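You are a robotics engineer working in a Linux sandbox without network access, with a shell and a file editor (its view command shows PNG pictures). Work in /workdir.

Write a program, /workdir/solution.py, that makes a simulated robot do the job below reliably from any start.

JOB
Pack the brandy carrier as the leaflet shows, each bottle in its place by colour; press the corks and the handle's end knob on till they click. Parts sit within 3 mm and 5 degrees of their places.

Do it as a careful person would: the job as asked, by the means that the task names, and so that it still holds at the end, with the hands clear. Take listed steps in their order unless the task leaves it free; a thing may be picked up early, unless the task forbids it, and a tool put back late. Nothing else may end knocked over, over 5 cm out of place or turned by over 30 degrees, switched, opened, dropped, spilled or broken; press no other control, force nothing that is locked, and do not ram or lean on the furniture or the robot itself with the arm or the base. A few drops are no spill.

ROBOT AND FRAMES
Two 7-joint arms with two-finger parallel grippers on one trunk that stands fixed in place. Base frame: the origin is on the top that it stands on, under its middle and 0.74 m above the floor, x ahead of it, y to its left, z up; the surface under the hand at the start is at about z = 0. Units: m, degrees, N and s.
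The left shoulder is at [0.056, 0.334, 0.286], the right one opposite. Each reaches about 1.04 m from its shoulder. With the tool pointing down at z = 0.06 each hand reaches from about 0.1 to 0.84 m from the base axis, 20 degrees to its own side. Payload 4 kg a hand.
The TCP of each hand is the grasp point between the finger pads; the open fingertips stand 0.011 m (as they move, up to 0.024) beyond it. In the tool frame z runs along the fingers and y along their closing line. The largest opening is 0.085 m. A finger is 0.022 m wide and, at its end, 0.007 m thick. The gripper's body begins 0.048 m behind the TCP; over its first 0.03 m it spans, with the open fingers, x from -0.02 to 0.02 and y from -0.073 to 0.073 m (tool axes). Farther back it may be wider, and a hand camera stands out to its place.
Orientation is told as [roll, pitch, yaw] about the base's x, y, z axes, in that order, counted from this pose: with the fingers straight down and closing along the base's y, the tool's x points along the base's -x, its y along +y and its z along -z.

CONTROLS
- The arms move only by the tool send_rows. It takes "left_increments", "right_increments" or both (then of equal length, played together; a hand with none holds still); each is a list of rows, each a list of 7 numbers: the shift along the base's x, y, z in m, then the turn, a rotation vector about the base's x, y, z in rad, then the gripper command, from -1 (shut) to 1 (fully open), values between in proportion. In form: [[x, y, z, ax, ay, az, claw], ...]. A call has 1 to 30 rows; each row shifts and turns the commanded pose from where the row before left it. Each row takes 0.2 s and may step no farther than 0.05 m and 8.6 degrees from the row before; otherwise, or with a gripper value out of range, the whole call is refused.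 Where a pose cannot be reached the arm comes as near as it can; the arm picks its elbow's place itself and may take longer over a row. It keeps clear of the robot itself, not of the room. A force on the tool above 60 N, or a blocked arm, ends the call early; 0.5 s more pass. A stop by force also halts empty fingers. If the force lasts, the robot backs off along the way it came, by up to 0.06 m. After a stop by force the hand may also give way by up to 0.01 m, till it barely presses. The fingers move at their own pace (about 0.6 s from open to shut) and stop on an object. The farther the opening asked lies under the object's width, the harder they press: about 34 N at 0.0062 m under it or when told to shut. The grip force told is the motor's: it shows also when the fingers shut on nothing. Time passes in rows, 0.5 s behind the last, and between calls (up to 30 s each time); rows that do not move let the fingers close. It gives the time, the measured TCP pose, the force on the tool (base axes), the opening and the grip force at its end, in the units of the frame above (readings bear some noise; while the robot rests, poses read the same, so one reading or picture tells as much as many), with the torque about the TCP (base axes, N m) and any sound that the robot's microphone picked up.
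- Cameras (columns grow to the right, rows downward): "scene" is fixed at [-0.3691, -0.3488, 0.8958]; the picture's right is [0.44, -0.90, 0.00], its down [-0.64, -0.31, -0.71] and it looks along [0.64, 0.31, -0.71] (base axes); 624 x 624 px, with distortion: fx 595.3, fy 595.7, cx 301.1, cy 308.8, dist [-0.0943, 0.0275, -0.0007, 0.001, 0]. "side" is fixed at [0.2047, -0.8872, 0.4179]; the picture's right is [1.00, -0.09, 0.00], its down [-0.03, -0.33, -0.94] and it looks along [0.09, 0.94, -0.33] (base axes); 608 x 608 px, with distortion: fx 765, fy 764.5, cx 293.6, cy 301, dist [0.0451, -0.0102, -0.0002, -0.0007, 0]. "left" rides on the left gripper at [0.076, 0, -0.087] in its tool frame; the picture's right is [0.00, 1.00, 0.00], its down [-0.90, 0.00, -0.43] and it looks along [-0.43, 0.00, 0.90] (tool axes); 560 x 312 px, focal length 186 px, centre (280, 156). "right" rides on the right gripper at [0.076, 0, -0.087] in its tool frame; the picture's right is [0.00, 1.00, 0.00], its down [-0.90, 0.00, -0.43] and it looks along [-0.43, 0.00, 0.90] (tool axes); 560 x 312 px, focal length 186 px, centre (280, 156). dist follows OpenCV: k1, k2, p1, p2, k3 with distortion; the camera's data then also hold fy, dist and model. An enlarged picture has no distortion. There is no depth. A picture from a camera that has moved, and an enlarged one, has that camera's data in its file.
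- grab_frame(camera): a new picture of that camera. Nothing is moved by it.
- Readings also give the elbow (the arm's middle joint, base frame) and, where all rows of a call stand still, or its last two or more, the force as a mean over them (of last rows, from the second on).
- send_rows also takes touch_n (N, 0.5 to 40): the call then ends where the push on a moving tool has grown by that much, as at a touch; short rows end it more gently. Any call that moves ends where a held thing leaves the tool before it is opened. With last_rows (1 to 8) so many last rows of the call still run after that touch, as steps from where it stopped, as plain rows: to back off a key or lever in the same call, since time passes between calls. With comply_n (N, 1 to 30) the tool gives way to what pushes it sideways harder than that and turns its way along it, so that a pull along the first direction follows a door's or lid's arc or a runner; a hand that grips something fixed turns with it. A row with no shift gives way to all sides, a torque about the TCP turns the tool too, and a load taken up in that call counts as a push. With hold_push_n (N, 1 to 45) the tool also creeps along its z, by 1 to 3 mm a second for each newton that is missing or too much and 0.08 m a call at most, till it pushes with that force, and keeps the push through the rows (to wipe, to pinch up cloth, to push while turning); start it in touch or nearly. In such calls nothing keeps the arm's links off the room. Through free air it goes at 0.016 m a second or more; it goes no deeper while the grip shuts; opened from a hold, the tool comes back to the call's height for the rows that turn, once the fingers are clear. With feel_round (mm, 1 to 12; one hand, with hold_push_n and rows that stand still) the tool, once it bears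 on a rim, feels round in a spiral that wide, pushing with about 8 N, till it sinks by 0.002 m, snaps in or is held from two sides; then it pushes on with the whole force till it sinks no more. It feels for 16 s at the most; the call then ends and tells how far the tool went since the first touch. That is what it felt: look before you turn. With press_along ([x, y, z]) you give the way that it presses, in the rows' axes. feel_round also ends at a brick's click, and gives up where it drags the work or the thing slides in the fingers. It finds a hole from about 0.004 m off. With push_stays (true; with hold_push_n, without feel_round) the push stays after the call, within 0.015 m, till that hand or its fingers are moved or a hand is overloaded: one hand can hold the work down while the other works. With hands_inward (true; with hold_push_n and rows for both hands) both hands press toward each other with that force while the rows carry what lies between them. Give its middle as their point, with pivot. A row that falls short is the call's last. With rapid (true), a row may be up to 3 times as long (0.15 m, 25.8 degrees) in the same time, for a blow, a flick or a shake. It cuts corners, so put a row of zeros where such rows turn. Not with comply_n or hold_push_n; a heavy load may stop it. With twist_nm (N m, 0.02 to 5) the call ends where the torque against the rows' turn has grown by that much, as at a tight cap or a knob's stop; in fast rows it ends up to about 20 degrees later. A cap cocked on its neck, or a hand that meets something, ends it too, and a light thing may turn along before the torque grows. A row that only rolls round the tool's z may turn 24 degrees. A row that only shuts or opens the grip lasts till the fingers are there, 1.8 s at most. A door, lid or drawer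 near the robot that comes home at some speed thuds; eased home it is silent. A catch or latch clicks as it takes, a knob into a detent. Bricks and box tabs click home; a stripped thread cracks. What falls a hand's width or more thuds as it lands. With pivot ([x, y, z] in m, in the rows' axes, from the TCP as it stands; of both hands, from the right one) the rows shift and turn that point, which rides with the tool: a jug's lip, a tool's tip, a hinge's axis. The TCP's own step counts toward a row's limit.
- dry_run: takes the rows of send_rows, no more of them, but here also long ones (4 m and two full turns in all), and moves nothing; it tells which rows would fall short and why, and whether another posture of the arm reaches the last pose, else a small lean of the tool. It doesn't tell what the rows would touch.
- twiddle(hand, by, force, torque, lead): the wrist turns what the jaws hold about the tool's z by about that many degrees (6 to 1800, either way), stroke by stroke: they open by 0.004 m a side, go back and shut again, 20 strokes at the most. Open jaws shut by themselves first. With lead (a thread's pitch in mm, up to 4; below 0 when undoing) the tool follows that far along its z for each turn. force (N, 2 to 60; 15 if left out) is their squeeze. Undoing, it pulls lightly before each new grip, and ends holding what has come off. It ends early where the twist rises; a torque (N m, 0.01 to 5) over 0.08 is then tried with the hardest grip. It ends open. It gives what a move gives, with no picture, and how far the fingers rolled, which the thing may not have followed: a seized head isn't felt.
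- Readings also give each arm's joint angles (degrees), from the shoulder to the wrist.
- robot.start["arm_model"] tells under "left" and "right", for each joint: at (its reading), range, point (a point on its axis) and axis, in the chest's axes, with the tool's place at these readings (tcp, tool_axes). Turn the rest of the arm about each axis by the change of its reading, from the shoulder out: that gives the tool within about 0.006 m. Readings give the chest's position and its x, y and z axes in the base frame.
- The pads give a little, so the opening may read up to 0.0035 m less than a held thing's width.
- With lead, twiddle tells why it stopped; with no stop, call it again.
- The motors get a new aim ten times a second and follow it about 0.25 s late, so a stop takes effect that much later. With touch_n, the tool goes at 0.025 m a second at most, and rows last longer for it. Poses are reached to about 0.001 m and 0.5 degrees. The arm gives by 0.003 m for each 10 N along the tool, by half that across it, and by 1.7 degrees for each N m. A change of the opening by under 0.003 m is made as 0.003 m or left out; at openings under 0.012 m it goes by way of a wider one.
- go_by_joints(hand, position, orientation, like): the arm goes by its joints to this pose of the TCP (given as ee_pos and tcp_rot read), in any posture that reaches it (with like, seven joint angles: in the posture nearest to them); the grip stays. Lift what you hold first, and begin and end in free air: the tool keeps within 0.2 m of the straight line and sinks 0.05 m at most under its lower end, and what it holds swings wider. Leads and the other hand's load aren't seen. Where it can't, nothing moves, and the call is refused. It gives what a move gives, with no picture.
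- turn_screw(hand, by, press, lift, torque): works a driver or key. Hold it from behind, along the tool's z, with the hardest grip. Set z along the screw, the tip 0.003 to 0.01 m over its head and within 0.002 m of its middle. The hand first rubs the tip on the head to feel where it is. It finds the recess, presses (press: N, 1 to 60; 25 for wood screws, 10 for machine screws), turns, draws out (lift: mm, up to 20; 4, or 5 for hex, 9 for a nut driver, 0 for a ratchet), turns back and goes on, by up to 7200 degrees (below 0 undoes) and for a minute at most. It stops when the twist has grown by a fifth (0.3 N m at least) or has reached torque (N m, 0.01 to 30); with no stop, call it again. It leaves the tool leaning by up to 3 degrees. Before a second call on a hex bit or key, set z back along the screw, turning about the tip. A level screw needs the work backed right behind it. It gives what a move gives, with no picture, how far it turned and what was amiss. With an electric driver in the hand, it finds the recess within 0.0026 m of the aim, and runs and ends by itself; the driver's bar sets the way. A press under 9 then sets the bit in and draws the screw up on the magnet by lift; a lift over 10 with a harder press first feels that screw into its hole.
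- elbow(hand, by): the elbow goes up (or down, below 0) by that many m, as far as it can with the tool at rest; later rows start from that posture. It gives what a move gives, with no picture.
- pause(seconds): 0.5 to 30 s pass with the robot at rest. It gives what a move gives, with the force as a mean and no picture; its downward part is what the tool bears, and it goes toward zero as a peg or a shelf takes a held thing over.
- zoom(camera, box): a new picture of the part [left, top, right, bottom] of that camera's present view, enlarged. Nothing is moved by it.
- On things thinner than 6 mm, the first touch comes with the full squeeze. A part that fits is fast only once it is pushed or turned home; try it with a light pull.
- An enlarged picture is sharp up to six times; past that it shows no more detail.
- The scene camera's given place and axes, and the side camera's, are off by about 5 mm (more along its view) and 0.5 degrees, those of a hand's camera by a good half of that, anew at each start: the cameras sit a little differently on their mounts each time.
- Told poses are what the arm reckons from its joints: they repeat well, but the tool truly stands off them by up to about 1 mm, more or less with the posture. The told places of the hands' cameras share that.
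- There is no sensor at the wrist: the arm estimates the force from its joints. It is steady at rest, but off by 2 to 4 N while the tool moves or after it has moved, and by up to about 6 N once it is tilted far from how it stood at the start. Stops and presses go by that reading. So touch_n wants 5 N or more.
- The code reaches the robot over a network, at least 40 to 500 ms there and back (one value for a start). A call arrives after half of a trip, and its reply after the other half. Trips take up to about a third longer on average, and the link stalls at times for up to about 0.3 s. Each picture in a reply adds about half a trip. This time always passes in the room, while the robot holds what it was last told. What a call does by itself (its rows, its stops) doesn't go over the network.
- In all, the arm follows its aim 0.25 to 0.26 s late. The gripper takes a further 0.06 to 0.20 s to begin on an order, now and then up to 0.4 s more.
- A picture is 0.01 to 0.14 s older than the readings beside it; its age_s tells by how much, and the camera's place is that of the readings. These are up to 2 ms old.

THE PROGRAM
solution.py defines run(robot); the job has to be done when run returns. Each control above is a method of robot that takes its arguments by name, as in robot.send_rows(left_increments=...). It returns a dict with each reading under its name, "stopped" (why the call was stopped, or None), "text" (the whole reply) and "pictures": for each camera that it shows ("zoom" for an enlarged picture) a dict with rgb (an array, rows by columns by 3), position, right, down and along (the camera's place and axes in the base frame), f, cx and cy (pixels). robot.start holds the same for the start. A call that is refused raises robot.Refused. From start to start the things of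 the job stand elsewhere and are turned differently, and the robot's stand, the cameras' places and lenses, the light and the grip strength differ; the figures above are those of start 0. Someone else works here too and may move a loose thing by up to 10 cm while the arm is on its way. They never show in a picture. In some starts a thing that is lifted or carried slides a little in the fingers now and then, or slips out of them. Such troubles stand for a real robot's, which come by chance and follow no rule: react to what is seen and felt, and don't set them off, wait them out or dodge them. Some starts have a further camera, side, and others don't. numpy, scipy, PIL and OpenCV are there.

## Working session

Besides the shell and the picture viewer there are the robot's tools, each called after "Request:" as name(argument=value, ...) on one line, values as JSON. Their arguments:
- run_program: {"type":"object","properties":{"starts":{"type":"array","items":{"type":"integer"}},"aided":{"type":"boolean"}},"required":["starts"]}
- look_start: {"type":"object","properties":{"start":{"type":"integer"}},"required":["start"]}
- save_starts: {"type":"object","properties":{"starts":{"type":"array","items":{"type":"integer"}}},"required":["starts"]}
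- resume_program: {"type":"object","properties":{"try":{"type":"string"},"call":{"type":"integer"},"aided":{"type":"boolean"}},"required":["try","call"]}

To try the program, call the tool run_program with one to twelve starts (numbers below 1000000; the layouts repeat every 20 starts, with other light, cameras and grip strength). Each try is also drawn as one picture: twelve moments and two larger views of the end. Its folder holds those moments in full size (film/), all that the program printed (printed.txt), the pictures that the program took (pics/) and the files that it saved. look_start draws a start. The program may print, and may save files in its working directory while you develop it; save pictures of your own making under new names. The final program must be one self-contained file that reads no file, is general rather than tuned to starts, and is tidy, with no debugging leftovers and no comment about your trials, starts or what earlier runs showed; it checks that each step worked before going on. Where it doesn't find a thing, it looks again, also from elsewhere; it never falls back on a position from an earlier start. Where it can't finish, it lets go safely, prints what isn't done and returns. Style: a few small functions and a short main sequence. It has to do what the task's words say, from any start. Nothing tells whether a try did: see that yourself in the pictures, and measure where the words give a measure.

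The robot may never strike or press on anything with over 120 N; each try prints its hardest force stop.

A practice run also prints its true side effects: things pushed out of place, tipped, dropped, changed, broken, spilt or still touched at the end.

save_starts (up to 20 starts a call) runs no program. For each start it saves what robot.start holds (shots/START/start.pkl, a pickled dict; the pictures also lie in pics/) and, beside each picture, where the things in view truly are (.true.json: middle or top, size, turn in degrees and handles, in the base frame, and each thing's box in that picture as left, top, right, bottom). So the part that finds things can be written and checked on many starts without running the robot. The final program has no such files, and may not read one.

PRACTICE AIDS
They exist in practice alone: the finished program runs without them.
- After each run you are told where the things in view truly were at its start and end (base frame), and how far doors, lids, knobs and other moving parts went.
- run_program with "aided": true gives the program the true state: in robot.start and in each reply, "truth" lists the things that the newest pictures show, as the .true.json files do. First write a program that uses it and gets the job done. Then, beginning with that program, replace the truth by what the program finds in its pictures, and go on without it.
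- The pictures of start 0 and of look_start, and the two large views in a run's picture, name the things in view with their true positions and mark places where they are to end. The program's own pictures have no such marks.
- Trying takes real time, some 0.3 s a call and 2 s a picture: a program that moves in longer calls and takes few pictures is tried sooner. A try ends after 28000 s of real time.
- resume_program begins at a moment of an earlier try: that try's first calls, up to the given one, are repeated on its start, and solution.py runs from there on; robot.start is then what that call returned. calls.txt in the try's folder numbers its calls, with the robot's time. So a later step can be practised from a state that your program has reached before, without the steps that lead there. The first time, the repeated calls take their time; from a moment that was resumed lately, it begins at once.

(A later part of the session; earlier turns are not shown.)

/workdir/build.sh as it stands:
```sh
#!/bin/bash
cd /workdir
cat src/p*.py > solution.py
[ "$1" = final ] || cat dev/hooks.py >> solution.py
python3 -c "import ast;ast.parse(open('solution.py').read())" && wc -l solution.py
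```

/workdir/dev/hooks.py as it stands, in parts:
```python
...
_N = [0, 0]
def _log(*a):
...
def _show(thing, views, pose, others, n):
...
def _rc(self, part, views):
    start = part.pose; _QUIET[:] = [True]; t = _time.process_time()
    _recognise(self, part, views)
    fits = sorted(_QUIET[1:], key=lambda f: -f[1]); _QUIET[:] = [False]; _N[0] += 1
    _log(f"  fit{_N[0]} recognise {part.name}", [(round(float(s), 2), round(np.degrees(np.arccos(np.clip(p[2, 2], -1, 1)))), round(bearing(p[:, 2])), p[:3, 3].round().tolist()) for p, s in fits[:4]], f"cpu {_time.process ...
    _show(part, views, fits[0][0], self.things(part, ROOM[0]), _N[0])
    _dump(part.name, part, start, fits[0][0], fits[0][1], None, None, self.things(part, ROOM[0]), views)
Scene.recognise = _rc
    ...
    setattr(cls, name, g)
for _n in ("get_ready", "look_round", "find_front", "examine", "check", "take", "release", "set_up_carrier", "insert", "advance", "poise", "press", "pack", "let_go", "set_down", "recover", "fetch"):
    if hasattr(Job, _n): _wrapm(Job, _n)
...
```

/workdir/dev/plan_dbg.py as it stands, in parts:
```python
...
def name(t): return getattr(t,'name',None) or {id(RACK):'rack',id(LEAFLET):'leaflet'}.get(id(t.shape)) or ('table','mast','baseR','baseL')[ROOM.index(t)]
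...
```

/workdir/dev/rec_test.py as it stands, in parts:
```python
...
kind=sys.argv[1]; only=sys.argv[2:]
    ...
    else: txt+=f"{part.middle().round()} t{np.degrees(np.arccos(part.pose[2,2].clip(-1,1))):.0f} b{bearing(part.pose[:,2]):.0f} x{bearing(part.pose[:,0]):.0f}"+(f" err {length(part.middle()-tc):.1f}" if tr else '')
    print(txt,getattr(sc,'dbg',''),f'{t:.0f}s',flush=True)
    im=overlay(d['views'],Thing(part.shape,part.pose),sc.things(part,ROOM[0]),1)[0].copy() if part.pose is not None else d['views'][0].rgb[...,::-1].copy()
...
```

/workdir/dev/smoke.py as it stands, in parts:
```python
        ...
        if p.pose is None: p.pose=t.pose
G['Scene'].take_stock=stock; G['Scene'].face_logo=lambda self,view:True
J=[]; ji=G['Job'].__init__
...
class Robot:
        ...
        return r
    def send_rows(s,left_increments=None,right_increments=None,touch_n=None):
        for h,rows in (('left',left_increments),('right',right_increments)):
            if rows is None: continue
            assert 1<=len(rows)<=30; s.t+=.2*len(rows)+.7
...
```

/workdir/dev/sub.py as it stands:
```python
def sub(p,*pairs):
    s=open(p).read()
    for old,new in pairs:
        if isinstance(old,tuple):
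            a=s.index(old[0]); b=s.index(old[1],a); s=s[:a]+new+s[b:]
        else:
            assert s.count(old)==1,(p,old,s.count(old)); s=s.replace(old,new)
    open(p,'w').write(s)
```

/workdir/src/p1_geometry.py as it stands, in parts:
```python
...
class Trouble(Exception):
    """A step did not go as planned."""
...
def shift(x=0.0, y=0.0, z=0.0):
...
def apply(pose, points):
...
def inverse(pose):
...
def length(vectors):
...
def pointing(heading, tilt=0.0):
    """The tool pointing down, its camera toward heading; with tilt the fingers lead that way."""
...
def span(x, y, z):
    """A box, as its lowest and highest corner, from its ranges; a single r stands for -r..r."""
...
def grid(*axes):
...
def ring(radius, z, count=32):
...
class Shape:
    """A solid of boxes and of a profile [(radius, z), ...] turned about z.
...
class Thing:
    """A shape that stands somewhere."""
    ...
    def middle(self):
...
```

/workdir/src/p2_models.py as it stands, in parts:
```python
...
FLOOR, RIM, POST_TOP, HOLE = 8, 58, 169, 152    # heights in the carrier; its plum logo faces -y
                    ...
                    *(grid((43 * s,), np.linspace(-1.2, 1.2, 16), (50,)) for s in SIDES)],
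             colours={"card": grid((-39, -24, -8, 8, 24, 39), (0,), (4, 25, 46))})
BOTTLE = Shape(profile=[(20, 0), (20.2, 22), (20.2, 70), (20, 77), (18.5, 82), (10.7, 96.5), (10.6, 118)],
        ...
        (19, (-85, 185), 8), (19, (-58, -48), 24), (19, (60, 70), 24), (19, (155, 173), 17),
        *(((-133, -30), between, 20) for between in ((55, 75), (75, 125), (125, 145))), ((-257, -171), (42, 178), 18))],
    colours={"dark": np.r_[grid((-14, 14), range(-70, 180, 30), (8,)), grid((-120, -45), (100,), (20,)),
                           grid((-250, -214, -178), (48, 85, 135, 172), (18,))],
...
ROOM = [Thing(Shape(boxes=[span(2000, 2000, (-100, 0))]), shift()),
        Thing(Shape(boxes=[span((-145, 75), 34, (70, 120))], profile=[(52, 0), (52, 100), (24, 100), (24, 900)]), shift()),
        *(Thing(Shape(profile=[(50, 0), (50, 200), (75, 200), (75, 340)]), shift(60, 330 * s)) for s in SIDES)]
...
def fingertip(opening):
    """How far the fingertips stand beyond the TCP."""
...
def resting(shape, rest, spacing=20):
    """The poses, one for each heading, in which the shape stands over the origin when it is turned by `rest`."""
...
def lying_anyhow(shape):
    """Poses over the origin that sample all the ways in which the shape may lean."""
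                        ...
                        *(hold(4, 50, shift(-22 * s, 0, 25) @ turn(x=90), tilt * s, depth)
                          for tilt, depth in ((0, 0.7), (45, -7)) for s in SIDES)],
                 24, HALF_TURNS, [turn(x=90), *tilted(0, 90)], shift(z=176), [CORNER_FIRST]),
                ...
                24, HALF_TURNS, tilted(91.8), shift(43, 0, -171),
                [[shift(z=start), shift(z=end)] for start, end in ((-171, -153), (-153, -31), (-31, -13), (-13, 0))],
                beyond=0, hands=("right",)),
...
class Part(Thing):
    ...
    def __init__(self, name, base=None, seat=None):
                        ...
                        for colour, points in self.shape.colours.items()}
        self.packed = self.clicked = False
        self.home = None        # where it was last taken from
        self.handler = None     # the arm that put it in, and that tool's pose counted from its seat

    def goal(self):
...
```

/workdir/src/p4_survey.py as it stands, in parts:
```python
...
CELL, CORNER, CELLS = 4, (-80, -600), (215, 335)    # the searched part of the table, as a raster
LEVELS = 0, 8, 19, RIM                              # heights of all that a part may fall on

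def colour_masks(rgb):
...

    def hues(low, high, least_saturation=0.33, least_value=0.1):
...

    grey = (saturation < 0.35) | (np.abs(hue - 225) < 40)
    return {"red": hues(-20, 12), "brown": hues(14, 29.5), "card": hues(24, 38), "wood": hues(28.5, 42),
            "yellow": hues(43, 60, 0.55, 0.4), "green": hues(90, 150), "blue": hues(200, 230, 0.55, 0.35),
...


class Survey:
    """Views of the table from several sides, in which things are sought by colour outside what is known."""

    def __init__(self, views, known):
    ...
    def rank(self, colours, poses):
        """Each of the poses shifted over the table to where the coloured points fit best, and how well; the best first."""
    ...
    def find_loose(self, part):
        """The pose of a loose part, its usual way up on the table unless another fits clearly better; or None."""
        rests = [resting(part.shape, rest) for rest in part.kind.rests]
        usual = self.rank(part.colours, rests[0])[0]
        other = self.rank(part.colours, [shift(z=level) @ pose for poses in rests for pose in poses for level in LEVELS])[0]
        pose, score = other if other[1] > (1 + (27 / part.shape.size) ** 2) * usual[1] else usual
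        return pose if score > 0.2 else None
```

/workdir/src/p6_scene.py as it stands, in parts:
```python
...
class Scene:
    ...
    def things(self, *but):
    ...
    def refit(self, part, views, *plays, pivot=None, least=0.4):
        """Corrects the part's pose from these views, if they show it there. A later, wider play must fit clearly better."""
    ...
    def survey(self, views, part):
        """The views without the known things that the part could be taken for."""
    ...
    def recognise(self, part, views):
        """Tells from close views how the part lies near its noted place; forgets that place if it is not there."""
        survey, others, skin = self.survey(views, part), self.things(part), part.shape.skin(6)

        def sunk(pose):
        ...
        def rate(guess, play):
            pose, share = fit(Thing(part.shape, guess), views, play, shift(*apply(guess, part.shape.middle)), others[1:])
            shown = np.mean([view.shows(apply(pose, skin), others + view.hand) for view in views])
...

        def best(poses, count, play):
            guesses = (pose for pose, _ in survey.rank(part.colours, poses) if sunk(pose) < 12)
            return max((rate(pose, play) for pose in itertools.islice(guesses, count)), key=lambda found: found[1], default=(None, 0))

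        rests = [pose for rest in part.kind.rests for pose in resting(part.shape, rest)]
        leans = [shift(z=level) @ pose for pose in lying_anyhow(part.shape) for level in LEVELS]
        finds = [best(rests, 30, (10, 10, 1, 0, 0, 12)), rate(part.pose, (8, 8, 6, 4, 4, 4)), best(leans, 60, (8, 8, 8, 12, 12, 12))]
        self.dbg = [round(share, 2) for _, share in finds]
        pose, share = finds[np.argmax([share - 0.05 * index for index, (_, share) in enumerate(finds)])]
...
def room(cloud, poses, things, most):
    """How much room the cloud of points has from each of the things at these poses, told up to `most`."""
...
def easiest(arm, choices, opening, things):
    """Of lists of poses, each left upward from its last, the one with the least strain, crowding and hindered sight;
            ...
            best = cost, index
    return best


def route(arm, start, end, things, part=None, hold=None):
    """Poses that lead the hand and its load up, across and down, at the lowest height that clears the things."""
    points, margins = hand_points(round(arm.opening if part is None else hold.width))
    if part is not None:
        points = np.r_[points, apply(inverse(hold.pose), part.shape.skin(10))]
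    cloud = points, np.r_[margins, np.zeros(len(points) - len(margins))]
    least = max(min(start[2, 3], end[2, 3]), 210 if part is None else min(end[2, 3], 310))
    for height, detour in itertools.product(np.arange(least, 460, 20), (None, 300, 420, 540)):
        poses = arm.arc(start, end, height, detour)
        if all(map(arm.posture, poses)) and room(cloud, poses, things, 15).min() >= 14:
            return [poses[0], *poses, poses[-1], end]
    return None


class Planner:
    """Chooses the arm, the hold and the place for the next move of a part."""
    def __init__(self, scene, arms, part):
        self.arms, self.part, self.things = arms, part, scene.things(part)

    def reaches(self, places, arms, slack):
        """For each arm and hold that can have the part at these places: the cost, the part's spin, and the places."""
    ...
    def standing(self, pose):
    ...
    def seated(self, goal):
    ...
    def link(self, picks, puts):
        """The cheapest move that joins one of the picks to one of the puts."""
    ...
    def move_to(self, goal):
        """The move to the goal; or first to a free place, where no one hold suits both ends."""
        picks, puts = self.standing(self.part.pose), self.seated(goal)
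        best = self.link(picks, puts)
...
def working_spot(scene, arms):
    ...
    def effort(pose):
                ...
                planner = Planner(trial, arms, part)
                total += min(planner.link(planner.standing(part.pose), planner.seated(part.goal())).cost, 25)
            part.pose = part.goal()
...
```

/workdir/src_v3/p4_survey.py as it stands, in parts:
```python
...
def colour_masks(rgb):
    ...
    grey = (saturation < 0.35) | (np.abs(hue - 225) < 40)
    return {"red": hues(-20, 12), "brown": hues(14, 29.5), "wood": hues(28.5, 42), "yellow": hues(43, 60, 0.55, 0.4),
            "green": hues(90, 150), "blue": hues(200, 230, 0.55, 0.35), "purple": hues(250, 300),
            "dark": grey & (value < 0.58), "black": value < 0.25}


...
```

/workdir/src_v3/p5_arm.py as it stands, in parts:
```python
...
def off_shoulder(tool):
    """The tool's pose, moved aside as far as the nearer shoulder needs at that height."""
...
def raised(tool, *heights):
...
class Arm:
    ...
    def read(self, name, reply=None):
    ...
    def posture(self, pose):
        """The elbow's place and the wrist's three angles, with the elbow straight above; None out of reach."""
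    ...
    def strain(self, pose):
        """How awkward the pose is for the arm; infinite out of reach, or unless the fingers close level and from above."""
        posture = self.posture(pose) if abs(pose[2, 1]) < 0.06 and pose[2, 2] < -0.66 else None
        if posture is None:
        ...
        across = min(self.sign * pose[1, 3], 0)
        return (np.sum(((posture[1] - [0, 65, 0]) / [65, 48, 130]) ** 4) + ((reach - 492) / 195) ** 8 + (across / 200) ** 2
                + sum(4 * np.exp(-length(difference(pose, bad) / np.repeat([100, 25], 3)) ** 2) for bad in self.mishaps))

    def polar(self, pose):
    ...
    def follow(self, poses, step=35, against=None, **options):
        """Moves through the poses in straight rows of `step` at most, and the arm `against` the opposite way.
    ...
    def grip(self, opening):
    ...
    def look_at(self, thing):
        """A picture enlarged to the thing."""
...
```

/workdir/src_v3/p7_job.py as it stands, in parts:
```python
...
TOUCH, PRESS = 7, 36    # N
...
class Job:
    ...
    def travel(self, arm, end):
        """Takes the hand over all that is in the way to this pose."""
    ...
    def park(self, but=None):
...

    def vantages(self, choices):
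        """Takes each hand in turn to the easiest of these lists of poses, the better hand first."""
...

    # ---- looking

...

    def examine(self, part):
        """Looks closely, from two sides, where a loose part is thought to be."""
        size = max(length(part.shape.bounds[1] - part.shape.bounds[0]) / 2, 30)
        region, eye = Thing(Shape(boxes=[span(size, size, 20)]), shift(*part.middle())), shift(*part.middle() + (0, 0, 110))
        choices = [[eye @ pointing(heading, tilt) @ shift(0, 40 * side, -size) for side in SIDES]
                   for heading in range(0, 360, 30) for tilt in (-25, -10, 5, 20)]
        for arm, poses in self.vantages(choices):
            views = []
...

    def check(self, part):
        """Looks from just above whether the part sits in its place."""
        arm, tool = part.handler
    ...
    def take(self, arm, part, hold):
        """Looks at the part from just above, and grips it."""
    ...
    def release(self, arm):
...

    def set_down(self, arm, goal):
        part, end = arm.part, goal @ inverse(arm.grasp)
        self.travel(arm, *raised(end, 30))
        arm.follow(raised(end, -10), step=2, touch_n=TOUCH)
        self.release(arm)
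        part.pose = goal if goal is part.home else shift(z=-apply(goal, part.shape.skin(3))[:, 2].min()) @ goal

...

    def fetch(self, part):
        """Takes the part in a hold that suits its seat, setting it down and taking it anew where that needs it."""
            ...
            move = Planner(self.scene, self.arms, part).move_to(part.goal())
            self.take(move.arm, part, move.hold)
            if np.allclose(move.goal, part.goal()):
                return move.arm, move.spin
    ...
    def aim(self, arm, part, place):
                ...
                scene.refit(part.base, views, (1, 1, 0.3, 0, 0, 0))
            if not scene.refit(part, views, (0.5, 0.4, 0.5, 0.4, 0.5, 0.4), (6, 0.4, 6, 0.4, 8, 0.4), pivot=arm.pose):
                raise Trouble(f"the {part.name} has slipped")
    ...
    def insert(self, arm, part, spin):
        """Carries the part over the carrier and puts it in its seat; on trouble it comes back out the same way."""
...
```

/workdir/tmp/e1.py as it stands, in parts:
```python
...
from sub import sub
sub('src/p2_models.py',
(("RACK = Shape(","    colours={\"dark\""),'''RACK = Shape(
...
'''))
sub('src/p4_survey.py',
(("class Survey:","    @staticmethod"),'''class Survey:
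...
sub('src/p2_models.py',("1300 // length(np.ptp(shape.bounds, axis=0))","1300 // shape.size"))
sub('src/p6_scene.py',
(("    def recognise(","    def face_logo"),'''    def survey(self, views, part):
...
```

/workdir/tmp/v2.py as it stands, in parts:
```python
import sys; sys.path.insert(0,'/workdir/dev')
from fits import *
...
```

```bash
cd /workdir && cat > tmp/e2.py <<'E'
import sys; sys.path.insert(0,'/workdir/dev')
from sub import sub
sub('src/p2_models.py',
("(-133, -30), between, 20)","(-133, -30), between, 18)"),("grid((-120, -45), (100,), (20,))","grid((-120, -45), (100,), (18,))"),
('''(0,), (4, 25, 46))})''','''(0,), (4, 25, 46)),
                      "not card": np.r_[grid((-50, 50), (0,), (4, 25, 46)), grid((-39, -13, 13, 39), (0,), (-7, 57))]})'''))
sub('src/p4_survey.py',("LEVELS = 0, 8, 19, RIM ","LEVELS = 0, 8, 18, RIM "),
(('    return {"red"','\n\nclass Survey'),'''    return {"red": hues(-20, 12), "brown": hues(14, 29.5), "wood": hues(28.5, 42), "yellow": hues(43, 60, 0.55, 0.4),
            "green": hues(90, 150), "blue": hues(200, 230, 0.55, 0.35), "purple": hues(250, 300),
            "dark": grey & (value < 0.58), "black": value < 0.25, "card": hues(24, 38), "not card": ~hues(24, 38)}
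'''))
E
python3 tmp/e2.py; OMP_NUM_THREADS=1 python3 tmp/v2.py | head -39
```

```text
200 11 14224 [ 320. -102.   20.] 12.619070529937744 [array([384.6 , -17.11, 251.67]), array([423.19, -88.41, 253.66])]
   0.558 [ 316. -104.    8.] z [-0.06  0.97 -0.24] y [0.   0.24 0.97] 15.0
   0.557 [ 320. -100.   18.] z [-0.06  0.97 -0.24] y [0.23 0.25 0.94] 12.7
   0.548 [ 316. -100.   13.] z [ 0.04 -0.91  0.42] y [-0.04  0.42  0.91] 13.1
   0.546 [ 320. -108.   17.] z [0.17 0.96 0.21] y [ 0.2  -0.24  0.95] 10.9
   0.541 [ 320. -108.   21.] z [0.06 0.9  0.42] y [-0.01 -0.42  0.91] 8.6
   0.54 [ 324. -100.   33.] z [-0.05  0.98  0.21] y [-0.2  -0.21  0.96] 0.6
   0.54 [ 320. -100.   16.] z [-0.06  0.97 -0.24] y [0.   0.24 0.97] 7.8
   0.54 [ 320. -100.   13.] z [ 0.04  0.89 -0.45] y [0.04 0.45 0.89] 12.8
   0.539 [ 320. -104.   26.] z [-0.03 -0.97 -0.24] y [-0.03 -0.24  0.97] -0.0
   0.539 [ 320. -104.   21.] z [-0.02  1.   -0.02] y [0.02 0.02 1.  ] -0.0
   0.537 [ 320. -100.   20.] z [-0.02  1.   -0.02] y [0.24 0.02 0.97] 8.9
   0.537 [ 320. -104.   12.] z [-0.02  1.   -0.02] y [0.24 0.02 0.97] 15.0
202 15 14224 [414. -83.  11.] 11.323391675949097 [array([480.23,   3.13, 246.03]), array([518.4 , -65.75, 245.92])]
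   0.631 [412. -84.   8.] z [-0.06  0.97 -0.24] y [0.   0.24 0.97] 4.5
   0.622 [412. -84.   7.] z [-0.07 -0.98  0.21] y [-0.    0.21  0.98] 5.7
   0.621 [412. -84.  11.] z [-0.02  1.   -0.02] y [0.02 0.02 1.  ] 3.7
   0.617 [412. -84.  13.] z [ 0.04 -0.91  0.42] y [-0.04  0.42  0.91] -0.0
   0.617 [416. -84.  13.] z [ 0.04  0.89 -0.45] y [0.04 0.45 0.89] -0.0
   0.611 [412. -84.  12.] z [-0.02  1.   -0.02] y [0.24 0.02 0.97] 3.2
   0.608 [412. -84.   3.] z [-0.02  1.   -0.02] y [0.02 0.02 1.  ] 3.7
   0.603 [416. -80.  17.] z [-0.08 -0.78  0.62] y [0.05 0.61 0.79] -0.0
   0.6 [416. -84.  15.] z [-0.07 -0.98  0.21] y [0.22 0.19 0.96] 7.6
   0.599 [416. -84.  16.] z [-0.06  0.97 -0.24] y [0.   0.24 0.97] -0.0
   0.599 [416. -80.  18.] z [ 0.07  0.76 -0.64] y [0.08 0.64 0.77] -0.0
   0.598 [416. -84.  11.] z [-0.17 -0.98 -0.02] y [ 0.2  -0.05  0.98] 9.8
203 11 14224 [454.  48.  10.] 10.886804103851318 [array([558.8 ,  35.56, 241.78]), array([517.7 , -34.53, 240.58])]
   0.589 [456.  48.  11.] z [ 0.42  0.91 -0.02] y [-0.18  0.1   0.98] 0.3
   0.576 [456.  48.   3.] z [-0.39 -0.92 -0.02] y [-0.02 -0.01  1.  ] 7.0
   0.573 [456.  48.  17.] z [-0.5  -0.84  0.21] y [-0.1   0.3   0.95] -0.0
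   0.573 [456.  48.  12.] z [-0.39 -0.92 -0.02] y [-0.23  0.08  0.97] 0.8
   0.569 [456.  48.   7.] z [-0.5  -0.84  0.21] y [0.09 0.19 0.98] 4.9
   0.567 [456.  48.   3.] z [ 0.42  0.91 -0.02] y [0.02 0.01 1.  ] 7.4
   0.561 [452.  48.  11.] z [-0.39 -0.92 -0.02] y [-0.02 -0.01  1.  ] 3.6
   0.559 [456.  48.   8.] z [ 0.38  0.89 -0.24] y [0.11 0.22 0.97] 6.2
   0.559 [456.  48.  16.] z [ 0.58  0.78 -0.24] y [-0.03  0.31  0.95] 0.4
   0.558 [456.  48.  15.] z [0.39 0.9  0.21] y [-0.27 -0.1   0.96] 1.0
   0.557 [452.  48.   7.] z [0.39 0.9  0.21] y [-0.07 -0.2   0.98] 5.1
   0.556 [460.  48.  16.] z [ 0.38  0.89 -0.24] y [-0.1   0.3   0.95] 2.3
```

```bash
cd /workdir && cat > tmp/e3.py <<'E'
import sys; sys.path.insert(0,'/workdir/dev')
from sub import sub
sub('src/p6_scene.py',
(("        def best(poses","        self.dbg"),'''        def best(poses, count, play):
            ranking = survey.rank(part.colours, [shift(z=level) @ pose for pose in poses for level in LEVELS])
            guesses = itertools.islice((pose for pose, _ in ranking if sunk(pose) < 12), count)
            return max((rate(pose, play) for pose in guesses), key=lambda found: found[1], default=(None, 0))

        finds = [best(part.rests, 30, (10, 10, 1, 0, 0, 12)), rate(part.pose, (8, 8, 6, 4, 4, 4)),
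                 best(lying_anyhow(part.shape), 50, (8, 8, 8, 12, 12, 12))]
'''),("round(share, 2)","round(float(share), 2)"))
sub('src/p2_models.py',("        self.packed = self.clicked = False\n","        self.rests = [pose for rest in self.kind.rests for pose in resting(self.shape, rest)]\n        self.packed = self.clicked = False\n"))
sub('src/p4_survey.py',(("        rests = [resting(","        pose, score = other"),'''        usual = self.rank(part.colours, resting(part.shape, part.kind.rests[0]))[0]
        other = self.rank(part.colours, [shift(z=level) @ pose for pose in part.rests for level in LEVELS])[0]
'''))
E
python3 tmp/e3.py; export OMP_NUM_THREADS=1 OPENBLAS_NUM_THREADS=1; (timeout 570 python3 dev/rec_test.py card 200 202 203 205 206 209 > tmp/a.txt 2>&1 &  timeout 570 python3 dev/rec_test.py knob > tmp/b.txt 2>&1; wait); cat tmp/a.txt tmp/b.txt
```

```text
200:11 [ 320. -102.   20.] t90 y0 | [ 320. -103.   20.] t90 b90 x-180 err 0.7 [0.93, 0.0, 0.99] 38s
200:13 [320. -72.  43.] t0 y0 | [320. -72.  43.] t0 b0 x0 err 0.6 [0.85, 0.86, 0.82] 42s
202:13 [ 421. -204.   14.] t121 y0 | [ 420. -204.   16.] t121 b-90 x-0 err 1.9 [0.26, 0.0, 0.73] 42s
202:15 [414. -83.  11.] t112 y0 | [413. -84.  11.] t111 b90 x-180 err 1.0 [0.51, 0.0, 0.81] 43s
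203:11 [454.  48.  10.] t90 y155 | [455.  47.  10.] t90 b65 x155 err 1.6 [0.43, 0.0, 0.87] 43s
203:13 [419. -25.  29.] t0 y0 | [418. -26.  29.] t1 b96 x0 err 1.0 [0.76, 0.86, 0.87] 44s
205:11 [ 368. -201.   20.] t90 y0 | [ 368. -202.   20.] t91 b90 x180 err 0.8 [0.84, 0.0, 0.96] 37s
205:13  | [ 370. -198.   24.] t88 b-90 x0 [0.57, 0.26, 0.76] 37s
206:11 [ 322. -202.   20.] t90 y0 | [ 322. -202.   20.] t90 b90 x-180 err 0.5 [0.85, 0.0, 0.95] 35s
206:13 [ 319. -175.   29.] t0 y0 | [ 319. -175.   31.] t0 b0 x1 err 1.6 [0.77, 0.81, 0.7] 39s
209:11 [ 538. -168.    2.] t90 y-179 | [ 538. -169.    2.] t90 b91 x-179 err 0.5 [0.92, 0.0, 0.94] 44s
209:13 [ 427. -243.   13.] t118 y0 | [ 427. -242.   15.] t118 b90 x-180 err 1.8 [0.45, 0.0, 0.75] 41s
200:101  | [545.  89.  11.] t157 b109 x-63 [0.56, 0.48, 0.75] 24s
201:29  | None [0.35, 0.17, 0.45] 25s
202:103  | None [0.37, 0.0, 0.43] 27s
203:29  | None [0.35, 0.0, 0.39] 28s
205:101  | None [0.4, 0.36, 0.46] 21s
206:29  | None [0.28, 0.24, 0.49] 23s
209:91  | [498.   6.  13.] t135 b98 x-70 [0.39, 0.13, 0.9] 20s
211:30  | None [0.29, 0.0, 0.39] 31s
213:30  | [ 459. -165.   27.] t125 b-0 x168 [0.25, 0.0, 0.53] 21s
214:29  | None [0.24, 0.0, 0.49] 31s
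217:29  | [450. 161.  11.] t90 b-175 x-175 [0.57, 0.25, 0.4] 14s
218:29  | None [0.33, 0.0, 0.35] 30s
```

View /workdir/tmp/rec_knob.jpg

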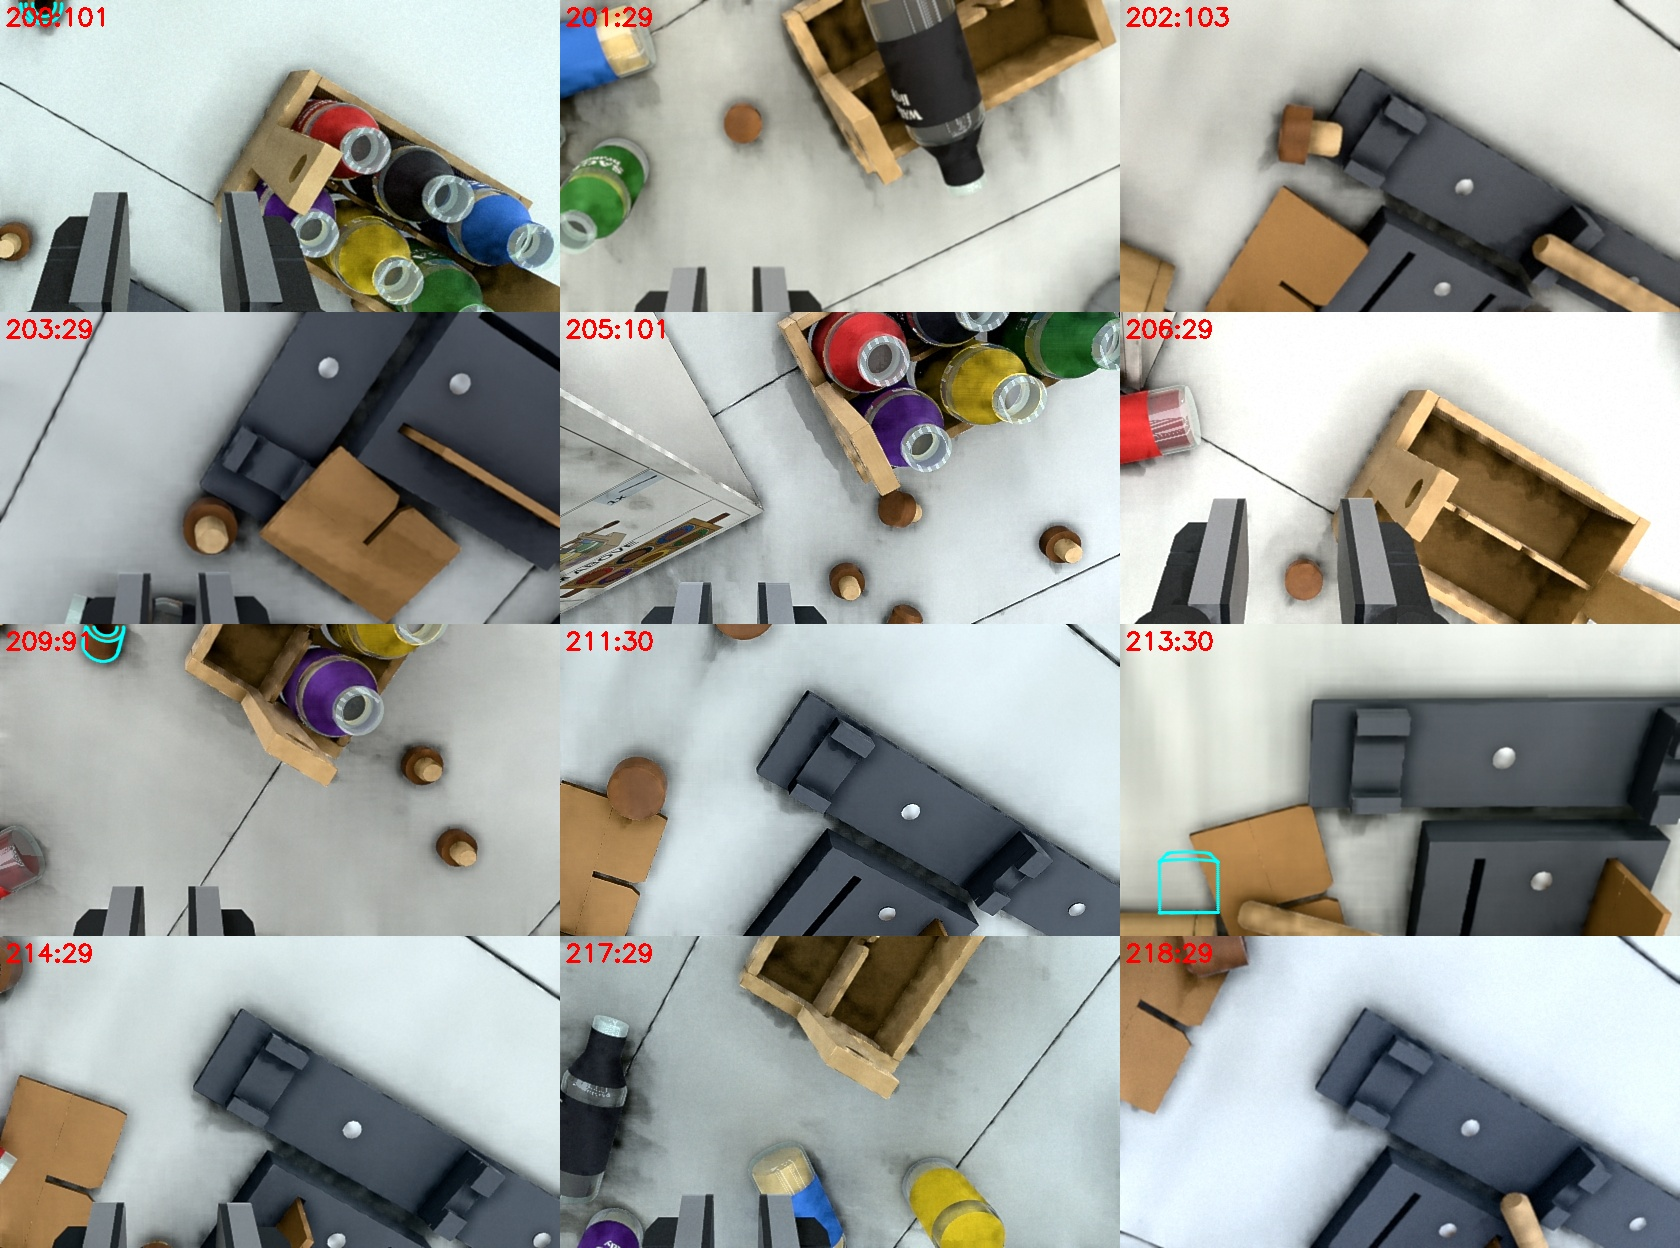

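```bash
cd /workdir
cat > tmp/e4.py <<'E'
import sys; sys.path.insert(0,'/workdir/dev')
from sub import sub
sub('src/p2_models.py',("((0, 0.7), (45, -7))","((0, 2.5), (45, -7))"))
sub('src/p5_arm.py',
("or unless the fingers close level and from above.","or unless the fingers close about level and from above."),
("abs(pose[2, 1]) < 0.06 and","abs(pose[2, 1]) < 0.3 and"),
("""        return (np.sum(((posture[1] - [0, 65, 0]) / [65, 48, 130]) ** 4) + ((reach - 492) / 195) ** 8 + (across / 200) ** 2
""","""        return (np.sum(((posture[1] - [0, 65, 0]) / [65, 48, 130]) ** 4) + ((reach - 492) / 195) ** 8
                + (across / 200) ** 2 + (pose[2, 1] / 0.07) ** 2
"""))
sub('src/p6_scene.py',
("""            guesses = itertools.islice((pose for pose, _ in ranking if sunk(pose) < 12), count)
""","""            near = (pose for pose, _ in ranking if length(apply(pose, middle) - part.middle()) < 25 + part.shape.size / 2)
            guesses = itertools.islice((pose for pose in near if sunk(pose) < 12), count)
"""),
("survey, others, skin = self.survey(views, part), self.things(part), part.shape.skin(6)","survey, others = self.survey(views, part), self.things(part)\n        skin, middle = part.shape.skin(6), part.shape.middle"),
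("shift(*apply(guess, part.shape.middle))","shift(*apply(guess, middle))"),
("        self.arms, self.part, self.things = arms, part, scene.things(part)\n","        self.arms, self.part, self.things = arms, part, scene.things(part)\n        self.picks = self.standing(part.pose)\n"),
("picks, puts = self.standing(self.part.pose), self.seated(goal)","picks, puts = self.picks, self.seated(goal)"),
("planner.link(planner.standing(part.pose), planner.seated","planner.link(planner.picks, planner.seated"),
("""        return best


def working_spot""","""        return best

    def way_out(self):
        \"\"\"The shift that takes a low part farthest from the things round it without running into any.\"\"\"
        skin = apply(self.part.pose, self.part.shape.skin(8))

        def gaps(points, steps):
            return room((points, np.zeros(len(points))), [shift(*step) for step in steps], self.things[1:], 30)

        least = np.minimum(gaps(skin, np.zeros((1, 3))), 0) - 2
        steps = [step for step in np.r_[ring(45, 0, 16), ring(80, 0, 16)]
                 if (gaps(skin, np.linspace(step / 10, step, 10)) > least).all()]
        if not steps or skin[:, 2].max() > 95:
            raise Trouble(f"there is no room round the {self.part.name}")
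        return max(steps, key=lambda step: gaps(skin * (1, 1, 0), [step]).min() - length(step - self.part.middle() * 0) / 8)


def working_spot"""),
("length(step - self.part.middle() * 0) / 8","length(step) / 8"))
sub('src/p7_job.py',
(("    def vantages(","    # ---- looking"),'''    def vantages(self, choices, opening=85):
        """Takes each hand in turn to the easiest of these lists of poses, the better hand first."""
        options = [(*easiest(arm, choices, opening, self.scene.things()), arm) for arm in self.arms]
        for _, index, arm in sorted((option for option in options if option[1] is not None), key=lambda option: option[0]):
            self.park(but=arm)
            arm.grip(opening)
            self.travel(arm, choices[index][0])
            yield arm, choices[index]

'''),
(("    def examine(","        for arm, poses in self.vantages"),'''    def examine(self, part):
        """Looks closely, from three sides, where a loose part is thought to be."""
        reach, above = part.shape.size / 2 + 20, shift(*part.middle() + (0, 0, 100))
        region = Thing(Shape(boxes=[span(reach, reach, 20)]), shift(*part.middle()))
        choices = [[off_shoulder(above @ pointing(heading, tilt) @ shift(x, y, -reach)) for x, y in ((15, -40), (15, 40), (-50, 0))]
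                   for heading in range(0, 360, 30) for tilt in (-25, -10, 5, 20)]
'''),
(("    def check(","        \"\"\"Looks from just"),'''    def sight_load(self, arm, views):
        """Corrects the pose of the part in the fingers, which is mostly steady but may have slid."""
        found = self.scene.refit(arm.part, views, (0.5, 0.4, 0.5, 0.4, 0.5, 0.4), (6, 0.4, 6, 0.4, 8, 0.4), pivot=arm.pose)
        arm.grasp = inverse(arm.pose) @ arm.part.pose
        return found

    def check(self, part):
'''),
(("            if not scene.refit(part, views, (0.5","            miss ="),'''            if not self.sight_load(arm, views):
                raise Trouble(f"the {part.name} has slipped")
'''),
(("    def set_down(","        self.release(arm)\n        part.pose"),'''    def set_down(self, arm, goal):
        part = arm.part
        self.travel(arm, *raised(goal @ inverse(arm.grasp), 30))
        self.sight_load(arm, [arm.look_at(part)])
        arm.follow(raised(goal @ inverse(arm.grasp), 25, -10), step=2, touch_n=TOUCH)
'''),
(("    def fetch(","            self.take(move.arm, part, move.hold)\n            if np"),'''    def drag(self, part, step):
        """Draws a part that the fingers cannot get round by this step, with shut fingertips on its top."""
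        top = shift(*part.middle()[:2], apply(part.pose, part.shape.corners)[:, 2].max() + 15)
        choices = [[shift(*step * share) @ top @ pointing(heading, tilt) @ shift(z=-fingertip(0)) for share in (0, 0.5, 1)]
                   for heading in range(0, 360, 30) for tilt in (0, -15, 15, -30, 30)]
        for arm, poses in self.vantages(choices, 0):
            arm.follow(raised(arm.pose, -top[2, 3] - 5), step=3, touch_n=TOUCH)
            arm.follow([shift(*step) @ arm.pose], step=3, hold_push_n=10)
            arm.follow([poses[-1], *raised(poses[-1], 30)], step=10)
            part.pose = shift(*step) @ part.pose
            return self.examine(part)

    def fetch(self, part):
        """Takes the part in a hold that suits its seat, first drawing it out or setting it down anew where that needs it."""
        for _ in range(6):
            if part.pose is None:
                raise Trouble(f"the {part.name} is not to be seen")
            planner = Planner(self.scene, self.arms, part)
            if not planner.picks:
                self.drag(part, planner.way_out())
                continue
            move = planner.move_to(part.goal())
'''))
E
python3 tmp/e4.py; cat dev/plan_test.py dev/plan_dbg.py
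```

```text
import sys; sys.path.insert(0,'/workdir/dev')
from layout import *
def P(pose): return f"{pose[:3,3].round()} h{bearing(pose[:2,1])+90:.0f} t{bearing([-pose[2,2],pose[2,0]]):.0f}"
LEAF=pickle.load(open('/workdir/tmp/leaf.pkl','rb'))
def do(j,part,verbose=True):
    sc=j.scene
    for k in range(3):
        t=time.time(); pl=Planner(sc,j.arms,part); goal=working_spot(sc,j.arms) if part is sc.carrier else part.goal()
        try: m=pl.move_to(goal)
        except Trouble as e: print('  FAIL',e); break
        final=np.allclose(m.goal,goal)
        if verbose or not final or m.cost>12 or k: print(f"  {part.name[:6]+part.name[-5:]:11} {m.arm.side[0]} {P(part.pose@m.hold.pose)} -> {P(m.goal@m.spin@m.hold.pose)} c{m.cost:.1f} {time.time()-t:.1f}s", '' if final else 'VIA')
        if final: break
        part.pose=shift(z=-3)@m.goal@m.spin
    else: print('  FAIL loops')
    part.pose=goal; part.packed=part is not sc.carrier
if __name__=='__main__':
  for s in map(int,sys.argv[2:]):
    j=job_from_truth(s,LEAF.get(s)); print('start',s); t0=time.time()
    for part in [j.scene.carrier]+j.scene.parts: do(j,part,sys.argv[1]=='v')
    print(f'  total {time.time()-t0:.0f}s')
import sys; sys.path.insert(0,'/workdir/dev')
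from plan_test import *
def loadplan(run,n):
    d=pickle.load(open(f'/workdir/runs/{run}/plan{n:02d}.pkl','rb')); j=Job(R); sc=j.scene
    for a in j.arms: a.pose=a.rest
    sc.rack.pose,sc.leaflet.pose=d['fixed']
    for p,(n_,pose,packed) in zip([sc.carrier]+sc.parts,d['parts']): p.pose,p.packed=pose,packed
    return j,[p for p in [sc.carrier]+sc.parts if p.name==d['part']][0]
def name(t): return getattr(t,'name',None) or {id(RACK):'rack',id(LEAFLET):'leaflet'}.get(id(t.shape)) or ('table','mast','baseR','baseL')[ROOM.index(t)]
def why(j,part,places,arms,slack):
    th=j.scene.things(part)
    for arm in arms:
        for k,h in enumerate(part.kind.holds):
            ch=[[p@s@h.pose for p in places] for s in part.kind.spins]; st=[max(map(arm.strain,c)) for c in ch]; res=[]
            for i in np.argsort(st):
                if st[i]==np.inf: break
                g=room(hand_points(round(h.width+slack)),ch[i]+raised(ch[i][-1],15,35,65,110),th,12); res.append((g.min(),st[i],i,name(th[g.argmin()])))
            if res: g,s_,i,nm=max(res); print(f'   {arm.side[0]} hold{k} {P(ch[i][-1])} strain {s_:.1f} gap {g:.1f} {nm}')
def diag(j,part):
    k=part.kind; sc=j.scene; arms={sc.rod:j.arms[1:],sc.knob:j.arms[:1]}.get(part,j.arms)
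    print(part.name,'picks'); why(j,part,raised(part.pose,180,45,0),j.arms,k.slack)
    print(' puts'); why(j,part,[part.goal()@p for p in (k.above,*itertools.chain(*k.legs),shift())],arms,RELEASE_BY)
    do(j,part)
if __name__=='__main__':
    for a in sys.argv[1:]:
        run,n=a.split(':'); diag(*loadplan(run,int(n)))
```

```bash
cd /workdir && python3 - <<'E'
s=open('dev/rec_test.py').read()
s=s.replace("    print(txt,getattr","    pickle.dump(dict(part=part.name,parts=[(p.name,p.pose,False) for p in [sc.carrier]+sc.parts],fixed=s['fixed']),open(f\"/workdir/tmp/cases/{kind}_{r['run'][-3:]}_{r['n']}.pkl\",'wb'))\n    print(txt,getattr")
open('dev/rec_test.py','w').write(s)
s=open('dev/hooks.py').read()
s=s.replace('"recover", "fetch")','"recover", "fetch", "drag")')
s=s.replace("""    _show(part, views, fits[0][0], self.things(part, ROOM[0]), _N[0])
""","""    _log("  -> ", self.dbg if hasattr(self, "dbg") else "", None if part.pose is None else (part.middle().round(), "z", part.pose[:3, 2].round(2), "y", part.pose[:3, 1].round(2)))
    _show(part, views, fits[0][0] if part.pose is None else part.pose, self.things(part, ROOM[0]), _N[0])
""")
open('dev/hooks.py','w').write(s)
s=open('dev/smoke.py').read()
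s=s.replace("def send_rows(s,left_increments=None,right_increments=None,touch_n=None):","def send_rows(s,left_increments=None,right_increments=None,touch_n=None,hold_push_n=None):")
s=s.replace("G['Scene'].take_stock=stock;","G['Survey'].rank=lambda self,c,poses:[(poses[0],0)]\nG['Scene'].take_stock=stock;")
open('dev/smoke.py','w').write(s)
E
mkdir -p tmp/cases; export OMP_NUM_THREADS=1 OPENBLAS_NUM_THREADS=1; (nohup sh -c 'for k in card rod cork bottle; do python3 dev/rec_test.py $k; done' > tmp/rec_all.txt 2>&1 &) ; ./build.sh && python3 dev/smoke.py 1 2 6; sed -n 70,90p runs/014_start115/calls.txt | cut -c1-150
```

```text
1414 solution.py
Trouble: the right hand stopped on its way: stopped in row 1 (x): the held thing left the tool
Trouble: the left hand stopped on its way: stopped in row 1 (x): the held thing left the tool
Trouble: the right hand has no clear way
smoke done: sim 1078 calls 419 real 62
70 194.2 s zoom
71 197.3 s send_rows
72 198.4 s send_rows
73 200.9 s send_rows
74 201.7 s send_rows
75 202.7 s send_rows
76 203.4 s send_rows
77 205.7 s go_by_joints
78 206.5 s send_rows
79 207.5 s send_rows
80 208.9 s send_rows
81 212.6 s go_by_joints
82 219.3 s send_rows
83 220.9 s send_rows
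84 221.7 s send_rows
85 221.8 s zoom
86 223.0 s send_rows
87 223.1 s zoom
88 229.9 s send_rows
89 230.0 s grab_frame
90 235.0 s send_rows
```

```bash
cd /workdir && grep -n -B12 -A6 "no clear way" tmp/smoke/log.txt | cut -c1-170 | head -50
```

```text
762-  fit237 end knob share 0.90 d[0. 0. 0. 0. 0. 0.] at [501.  -95.   23.5] yaw 90.0 cpu 0.0
763-  897.5 l n3 {'touch_n': 7} -> [501.  -81.5  43.5] h-90.0 t0.0 err[-0.  0.  0. -0. -0.  0.] F[0 0 0] w34.0 g0 e0   ok
764-  898.4 l n1  -> [501.  -81.5  43.5] h-90.0 t0.0 err[0. 0. 0. 0. 0. 0.] F[0 0 0] w22.0 g0 e0   ok
765-insert left end knob 
766-  903.7 l n19  -> [280.  169.5 215. ] h270.0 t0.0 err[-0.  0.  0.  0. -0. -0.] F[0 0 0] w22.0 g0 e0   ok
767-  fit238 carrier share 0.90 d[0. 0. 0. 0. 0. 0.] at [280.  60.   0.] yaw -90.0 cpu 0.0
768-  fit239 carrier share 0.90 d[0. 0. 0. 0. 0. 0.] at [280.  60.   0.] yaw -90.0 cpu 0.0
769-  fit240 end knob share 0.90 d[ 0.  0.  0. -0. -0. -0.] at [280. 156. 195.] yaw 169.9 cpu 0.0
770-  fit241 end knob share 0.90 d[ 0.  0.  0. -0. -0. -0.] at [280. 156. 195.] yaw 169.9 cpu 0.0
771-  904.6 l n1  -> [280.  169.5 215. ] h-90.0 t0.0 err[ 0.  0.  0. -0. -0.  0.] F[0 0 0] w22.0 g0 e0   ok
772-poise handle rod
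773-check handle rod
774:TROUBLE in check: the right hand has no clear way
775:TROUBLE in poise: the right hand has no clear way
776:TROUBLE in insert: the right hand has no clear way
777:TROUBLE in pack: the right hand has no clear way
778-recover end knob
779-let_go
780-  905.5 r n1  -> [ 260. -490.  380.] h-40.0 t10.0 err[0. 0. 0. 0. 0. 0.] F[0 0 0] w22.0 g0 e0   ok
781-  906.4 r n1  -> [ 260. -490.  380.] h-40.0 t10.0 err[0. 0. 0. 0. 0. 0.] F[0 0 0] w32.0 g0 e0   ok
782-unwind
783-  907.3 r n1  -> [ 260. -490.  380.] h-40.0 t10.0 err[0. 0. 0. 0. 0. 0.] F[0 0 0] w32.0 g0 e0   ok
```

```bash
cd /workdir && grep -h "Trouble" runs/014_*/printed.txt runs/012_*/printed.txt | cut -c1-100 | sort | uniq -c | sort -rn; grep -h -A1 "move_to" runs/014_*/log.txt | grep plan | awk '{print}' | wc -l; for r in runs/014_*; do grep -A2 "^fetch end knob" $r/log.txt | grep plan | cut -c1-140;  grep -A2 "^fetch handle" $r/log.txt | grep plan | cut -c1-140; done; grep -A2 "^fetch end knob\|^fetch handle" tmp/smoke/log.txt | grep plan
```

```text
     14 Trouble: there is no room to move the handle rod
      8 Trouble: the carrier is not where it was
      7 Trouble: there is no room to move the yellow bottle
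      7 Trouble: there is no room to move the green bottle's cork
      6 Trouble: there is no room to move the end knob
      6 Trouble: the right card is not to be seen
      6 Trouble: the left card is not to be seen
      4 Trouble: the green bottle's cork is not where it was
      2 Trouble: the right card keeps moving
      2 Trouble: the left hand stopped on its way: stopped in row 4 (left hand): the held thing left the too
      2 Trouble: the left card does not go in
      2 Trouble: the fingers missed the blue bottle's cork
      2 Trouble: the end knob has not clicked
      1 Trouble: the right hand stopped on its way: stopped in row 4 (right hand): the held thing left the t
      1 Trouble: the right hand stopped on its way: stopped in row 24 (right hand): the force on the tool ch
      1 Trouble: the right hand stopped on its way: stopped in row 22 (right hand): the held thing left the 
      1 Trouble: the right hand stopped on its way: stopped in row 10 (right hand): the held thing left the 
      1 Trouble: the left hand stopped on its way: stopped in row 12 (left hand): the held thing left the to
      1 Trouble: the left card keeps moving
      1 Trouble: the green bottle's cork is not to be seen
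      1 Trouble: the green bottle's cork does not sit in its place
      1 Trouble: the end knob does not sit in its place
      1 Trouble: the blue bottle's cork is not where it was
200
  plan22 left pick [500.  -82.5  43.5] h270.0 t-0.0 put [285.5 146.6 172. ] h269.9 t0.0 c7.5 cpu 0.2
  plan17 right pick [ 500.  -342.5   42.4] h270.0 t-20.0 put [284.7 -37.3 168.7] h269.9 t-20.0 c4.7 cpu 0.1
  plan19 right pick [ 500.7 -340.1   42.4] h-90.0 t-20.6 put [285.5 -37.3 168.4] h-89.9 t-20.0 c7.9 cpu 0.1
  plan21 right pick [ 499.7 -342.4   40.7] h269.8 t-31.0 put [286.  -40.7 167.2] h-89.7 t-30.0 c11.2 cpu 0.1
  plan18 left pick [500.   17.5  43.5] h270.0 t-0.0 put [345.2 246.9 171.9] h269.6 t0.0 c7.2 cpu 0.2
  plan17 right pick [ 500.  -243.9   41.9] h270.0 t-25.0 put [343.2  61.8 167.8] h269.6 t-25.0 c3.8 cpu 0.1
  plan18 left pick [500.  -30.5  43.5] h270.0 t-0.0 put [324.1 188.9 172.3] h269.8 t0.0 c7.2 cpu 0.2
  plan17 right pick [ 500.  -290.5   42.4] h270.0 t-20.0 put [323.6   4.2 168.4] h269.9 t-20.0 c3.6 cpu 0.1
  plan20 left pick [ 448.  -130.5   43.5] h270.0 t-0.0 put [522.7  89.8 171.9] h-89.5 t0.0 c7.7 cpu 0.2
  plan19 right pick [ 448.  -393.2   41.2] h270.0 t-30.0 put [ 523.4 -102.3  166.5] h-89.7 t-30.0 c2.9 cpu 0.1
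  plan22 left pick [ 500.  -124.8   44.6] h270.0 t15.0 put [406.5  77.  173.7] h-89.4 t15.0 c7.9 cpu 0.3
  plan21 right pick [ 500.  -393.2   41.2] h270.0 t-30.0 put [ 405.2 -116.7  166.8] h269.8 t-30.0 c3.0 cpu 0.1
  plan20 left pick [ 400.  -134.5   43.5] h270.0 t-0.0 put [522.2  30.8 172.5] h-89.2 t0.0 c7.5 cpu 0.2
  plan19 right pick [ 400.  -397.2   41.2] h270.0 t-30.0 put [ 525.1 -157.4  166.7] h-89.3 t-30.0 c2.9 cpu 0.1
  plan20 left pick [ 500.  -228.8   44.6] h270.0 t15.0 put [402.2  15.3 173.3] h269.0 t15.0 c9.9 cpu 0.2
  plan19 right pick [ 500.  -497.2   41.2] h270.0 t-30.0 put [ 398.9 -177.2  167.1] h269.1 t-30.0 c2.9 cpu 0.1
  plan22 left pick [ 500.  -179.6   44.3] h270.0 t8.0 put [503.9  91.1 174.1] h-89.9 t8.0 c11.5 cpu 0.2
  plan21 right pick [ 500.  -445.2   41.2] h270.0 t-30.0 put [504.7 -99.1 166. ] h-89.5 t-30.0 c2.9 cpu 0.1
  plan22 left pick [ 500.  -124.8   44.6] h270.0 t15.0 put [404.1  74.8 173.6] h270.0 t15.0 c7.8 cpu 0.3
  plan21 right pick [ 500.  -393.2   41.2] h270.0 t-30.0 put [ 403.6 -118.2  166.6] h269.9 t-30.0 c3.0 cpu 0.1
  plan18 left pick [500.  -78.5  43.5] h270.0 t-0.0 put [403.4 168.9 172.3] h269.7 t0.0 c7.3 cpu 0.3
  plan17 right pick [ 500.  -341.2   41.2] h270.0 t-30.0 put [402.5 -17.9 167.4] h269.6 t-30.0 c3.2 cpu 0.1
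  plan21 right pick [ 501.  -255.5   46.5] h90.0 t0.0 put [280.   50.5 172.5] h90.0 t-0.0 c4.9 cpu 0.1
  plan22 left pick [501.  -81.5  43.5] h270.0 t-0.0 put [280.  147.5 172. ] h270.0 t0.0 c7.5 cpu 0.1
  plan24 left pick [501.  -75.8  44.6] h90.0 t-15.0 put [280.  153.2 173.1] h90.0 t-15.0 c9.4 cpu 0.1
```

```bash
cd /workdir && python3 - <<'E'
import sys; sys.path.insert(0,'/workdir/dev')
from sub import sub
sub('src/p2_models.py',("[[shift(z=start), shift(z=end)] for start, end in ((-171, -153), (-153, -31), (-31, -13), (-13, 0))]","[[shift(z=-z) for z in leg] for leg in ((171, 153), (153, 120, 90, 60, 31), (31, 13), (13, 0))]"))
E
export OMP_NUM_THREADS=1 OPENBLAS_NUM_THREADS=1; ./build.sh && python3 dev/smoke.py 1 2 6; cat tmp/rec_all.txt
```

```text
1414 solution.py
Trouble: the right hand stopped on its way: stopped in row 1 (x): the held thing left the tool
Trouble: the left hand stopped on its way: stopped in row 1 (x): the held thing left the tool
smoke done: sim 967 calls 383 real 64
200:11 [ 320. -102.   20.] t90 y0 | [ 320. -103.   20.] t90 b90 x-180 err 0.7 [0.93, 0.0, 0.99] 38s
200:13 [320. -72.  43.] t0 y0 | [320. -72.  43.] t0 b0 x0 err 0.6 [0.85, 0.86, 0.82] 40s
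201:11 [364.  52.  43.] t90 y-105 | [363.  53.  42.] t90 b4 x4 err 1.4 [0.75, 0.26, 0.45] 45s
```

```bash
cd /workdir && cat > dev/only.py <<'E'


# ================================================================ skip parts (dev only)
_persist = Job.persist
def _ps(self, step, part):
    if part is self.scene.carrier or part.name.split()[-1] in _ONLY: return _persist(self, step, part)
Job.persist = _ps
E
./build.sh; cat dev/only.py >> solution.py; echo '_ONLY = {"card"}' >> solution.py; tail -3 solution.py
```

```text
1414 solution.py
    if part is self.scene.carrier or part.name.split()[-1] in _ONLY: return _persist(self, step, part)
Job.persist = _ps
_ONLY = {"card"}
```

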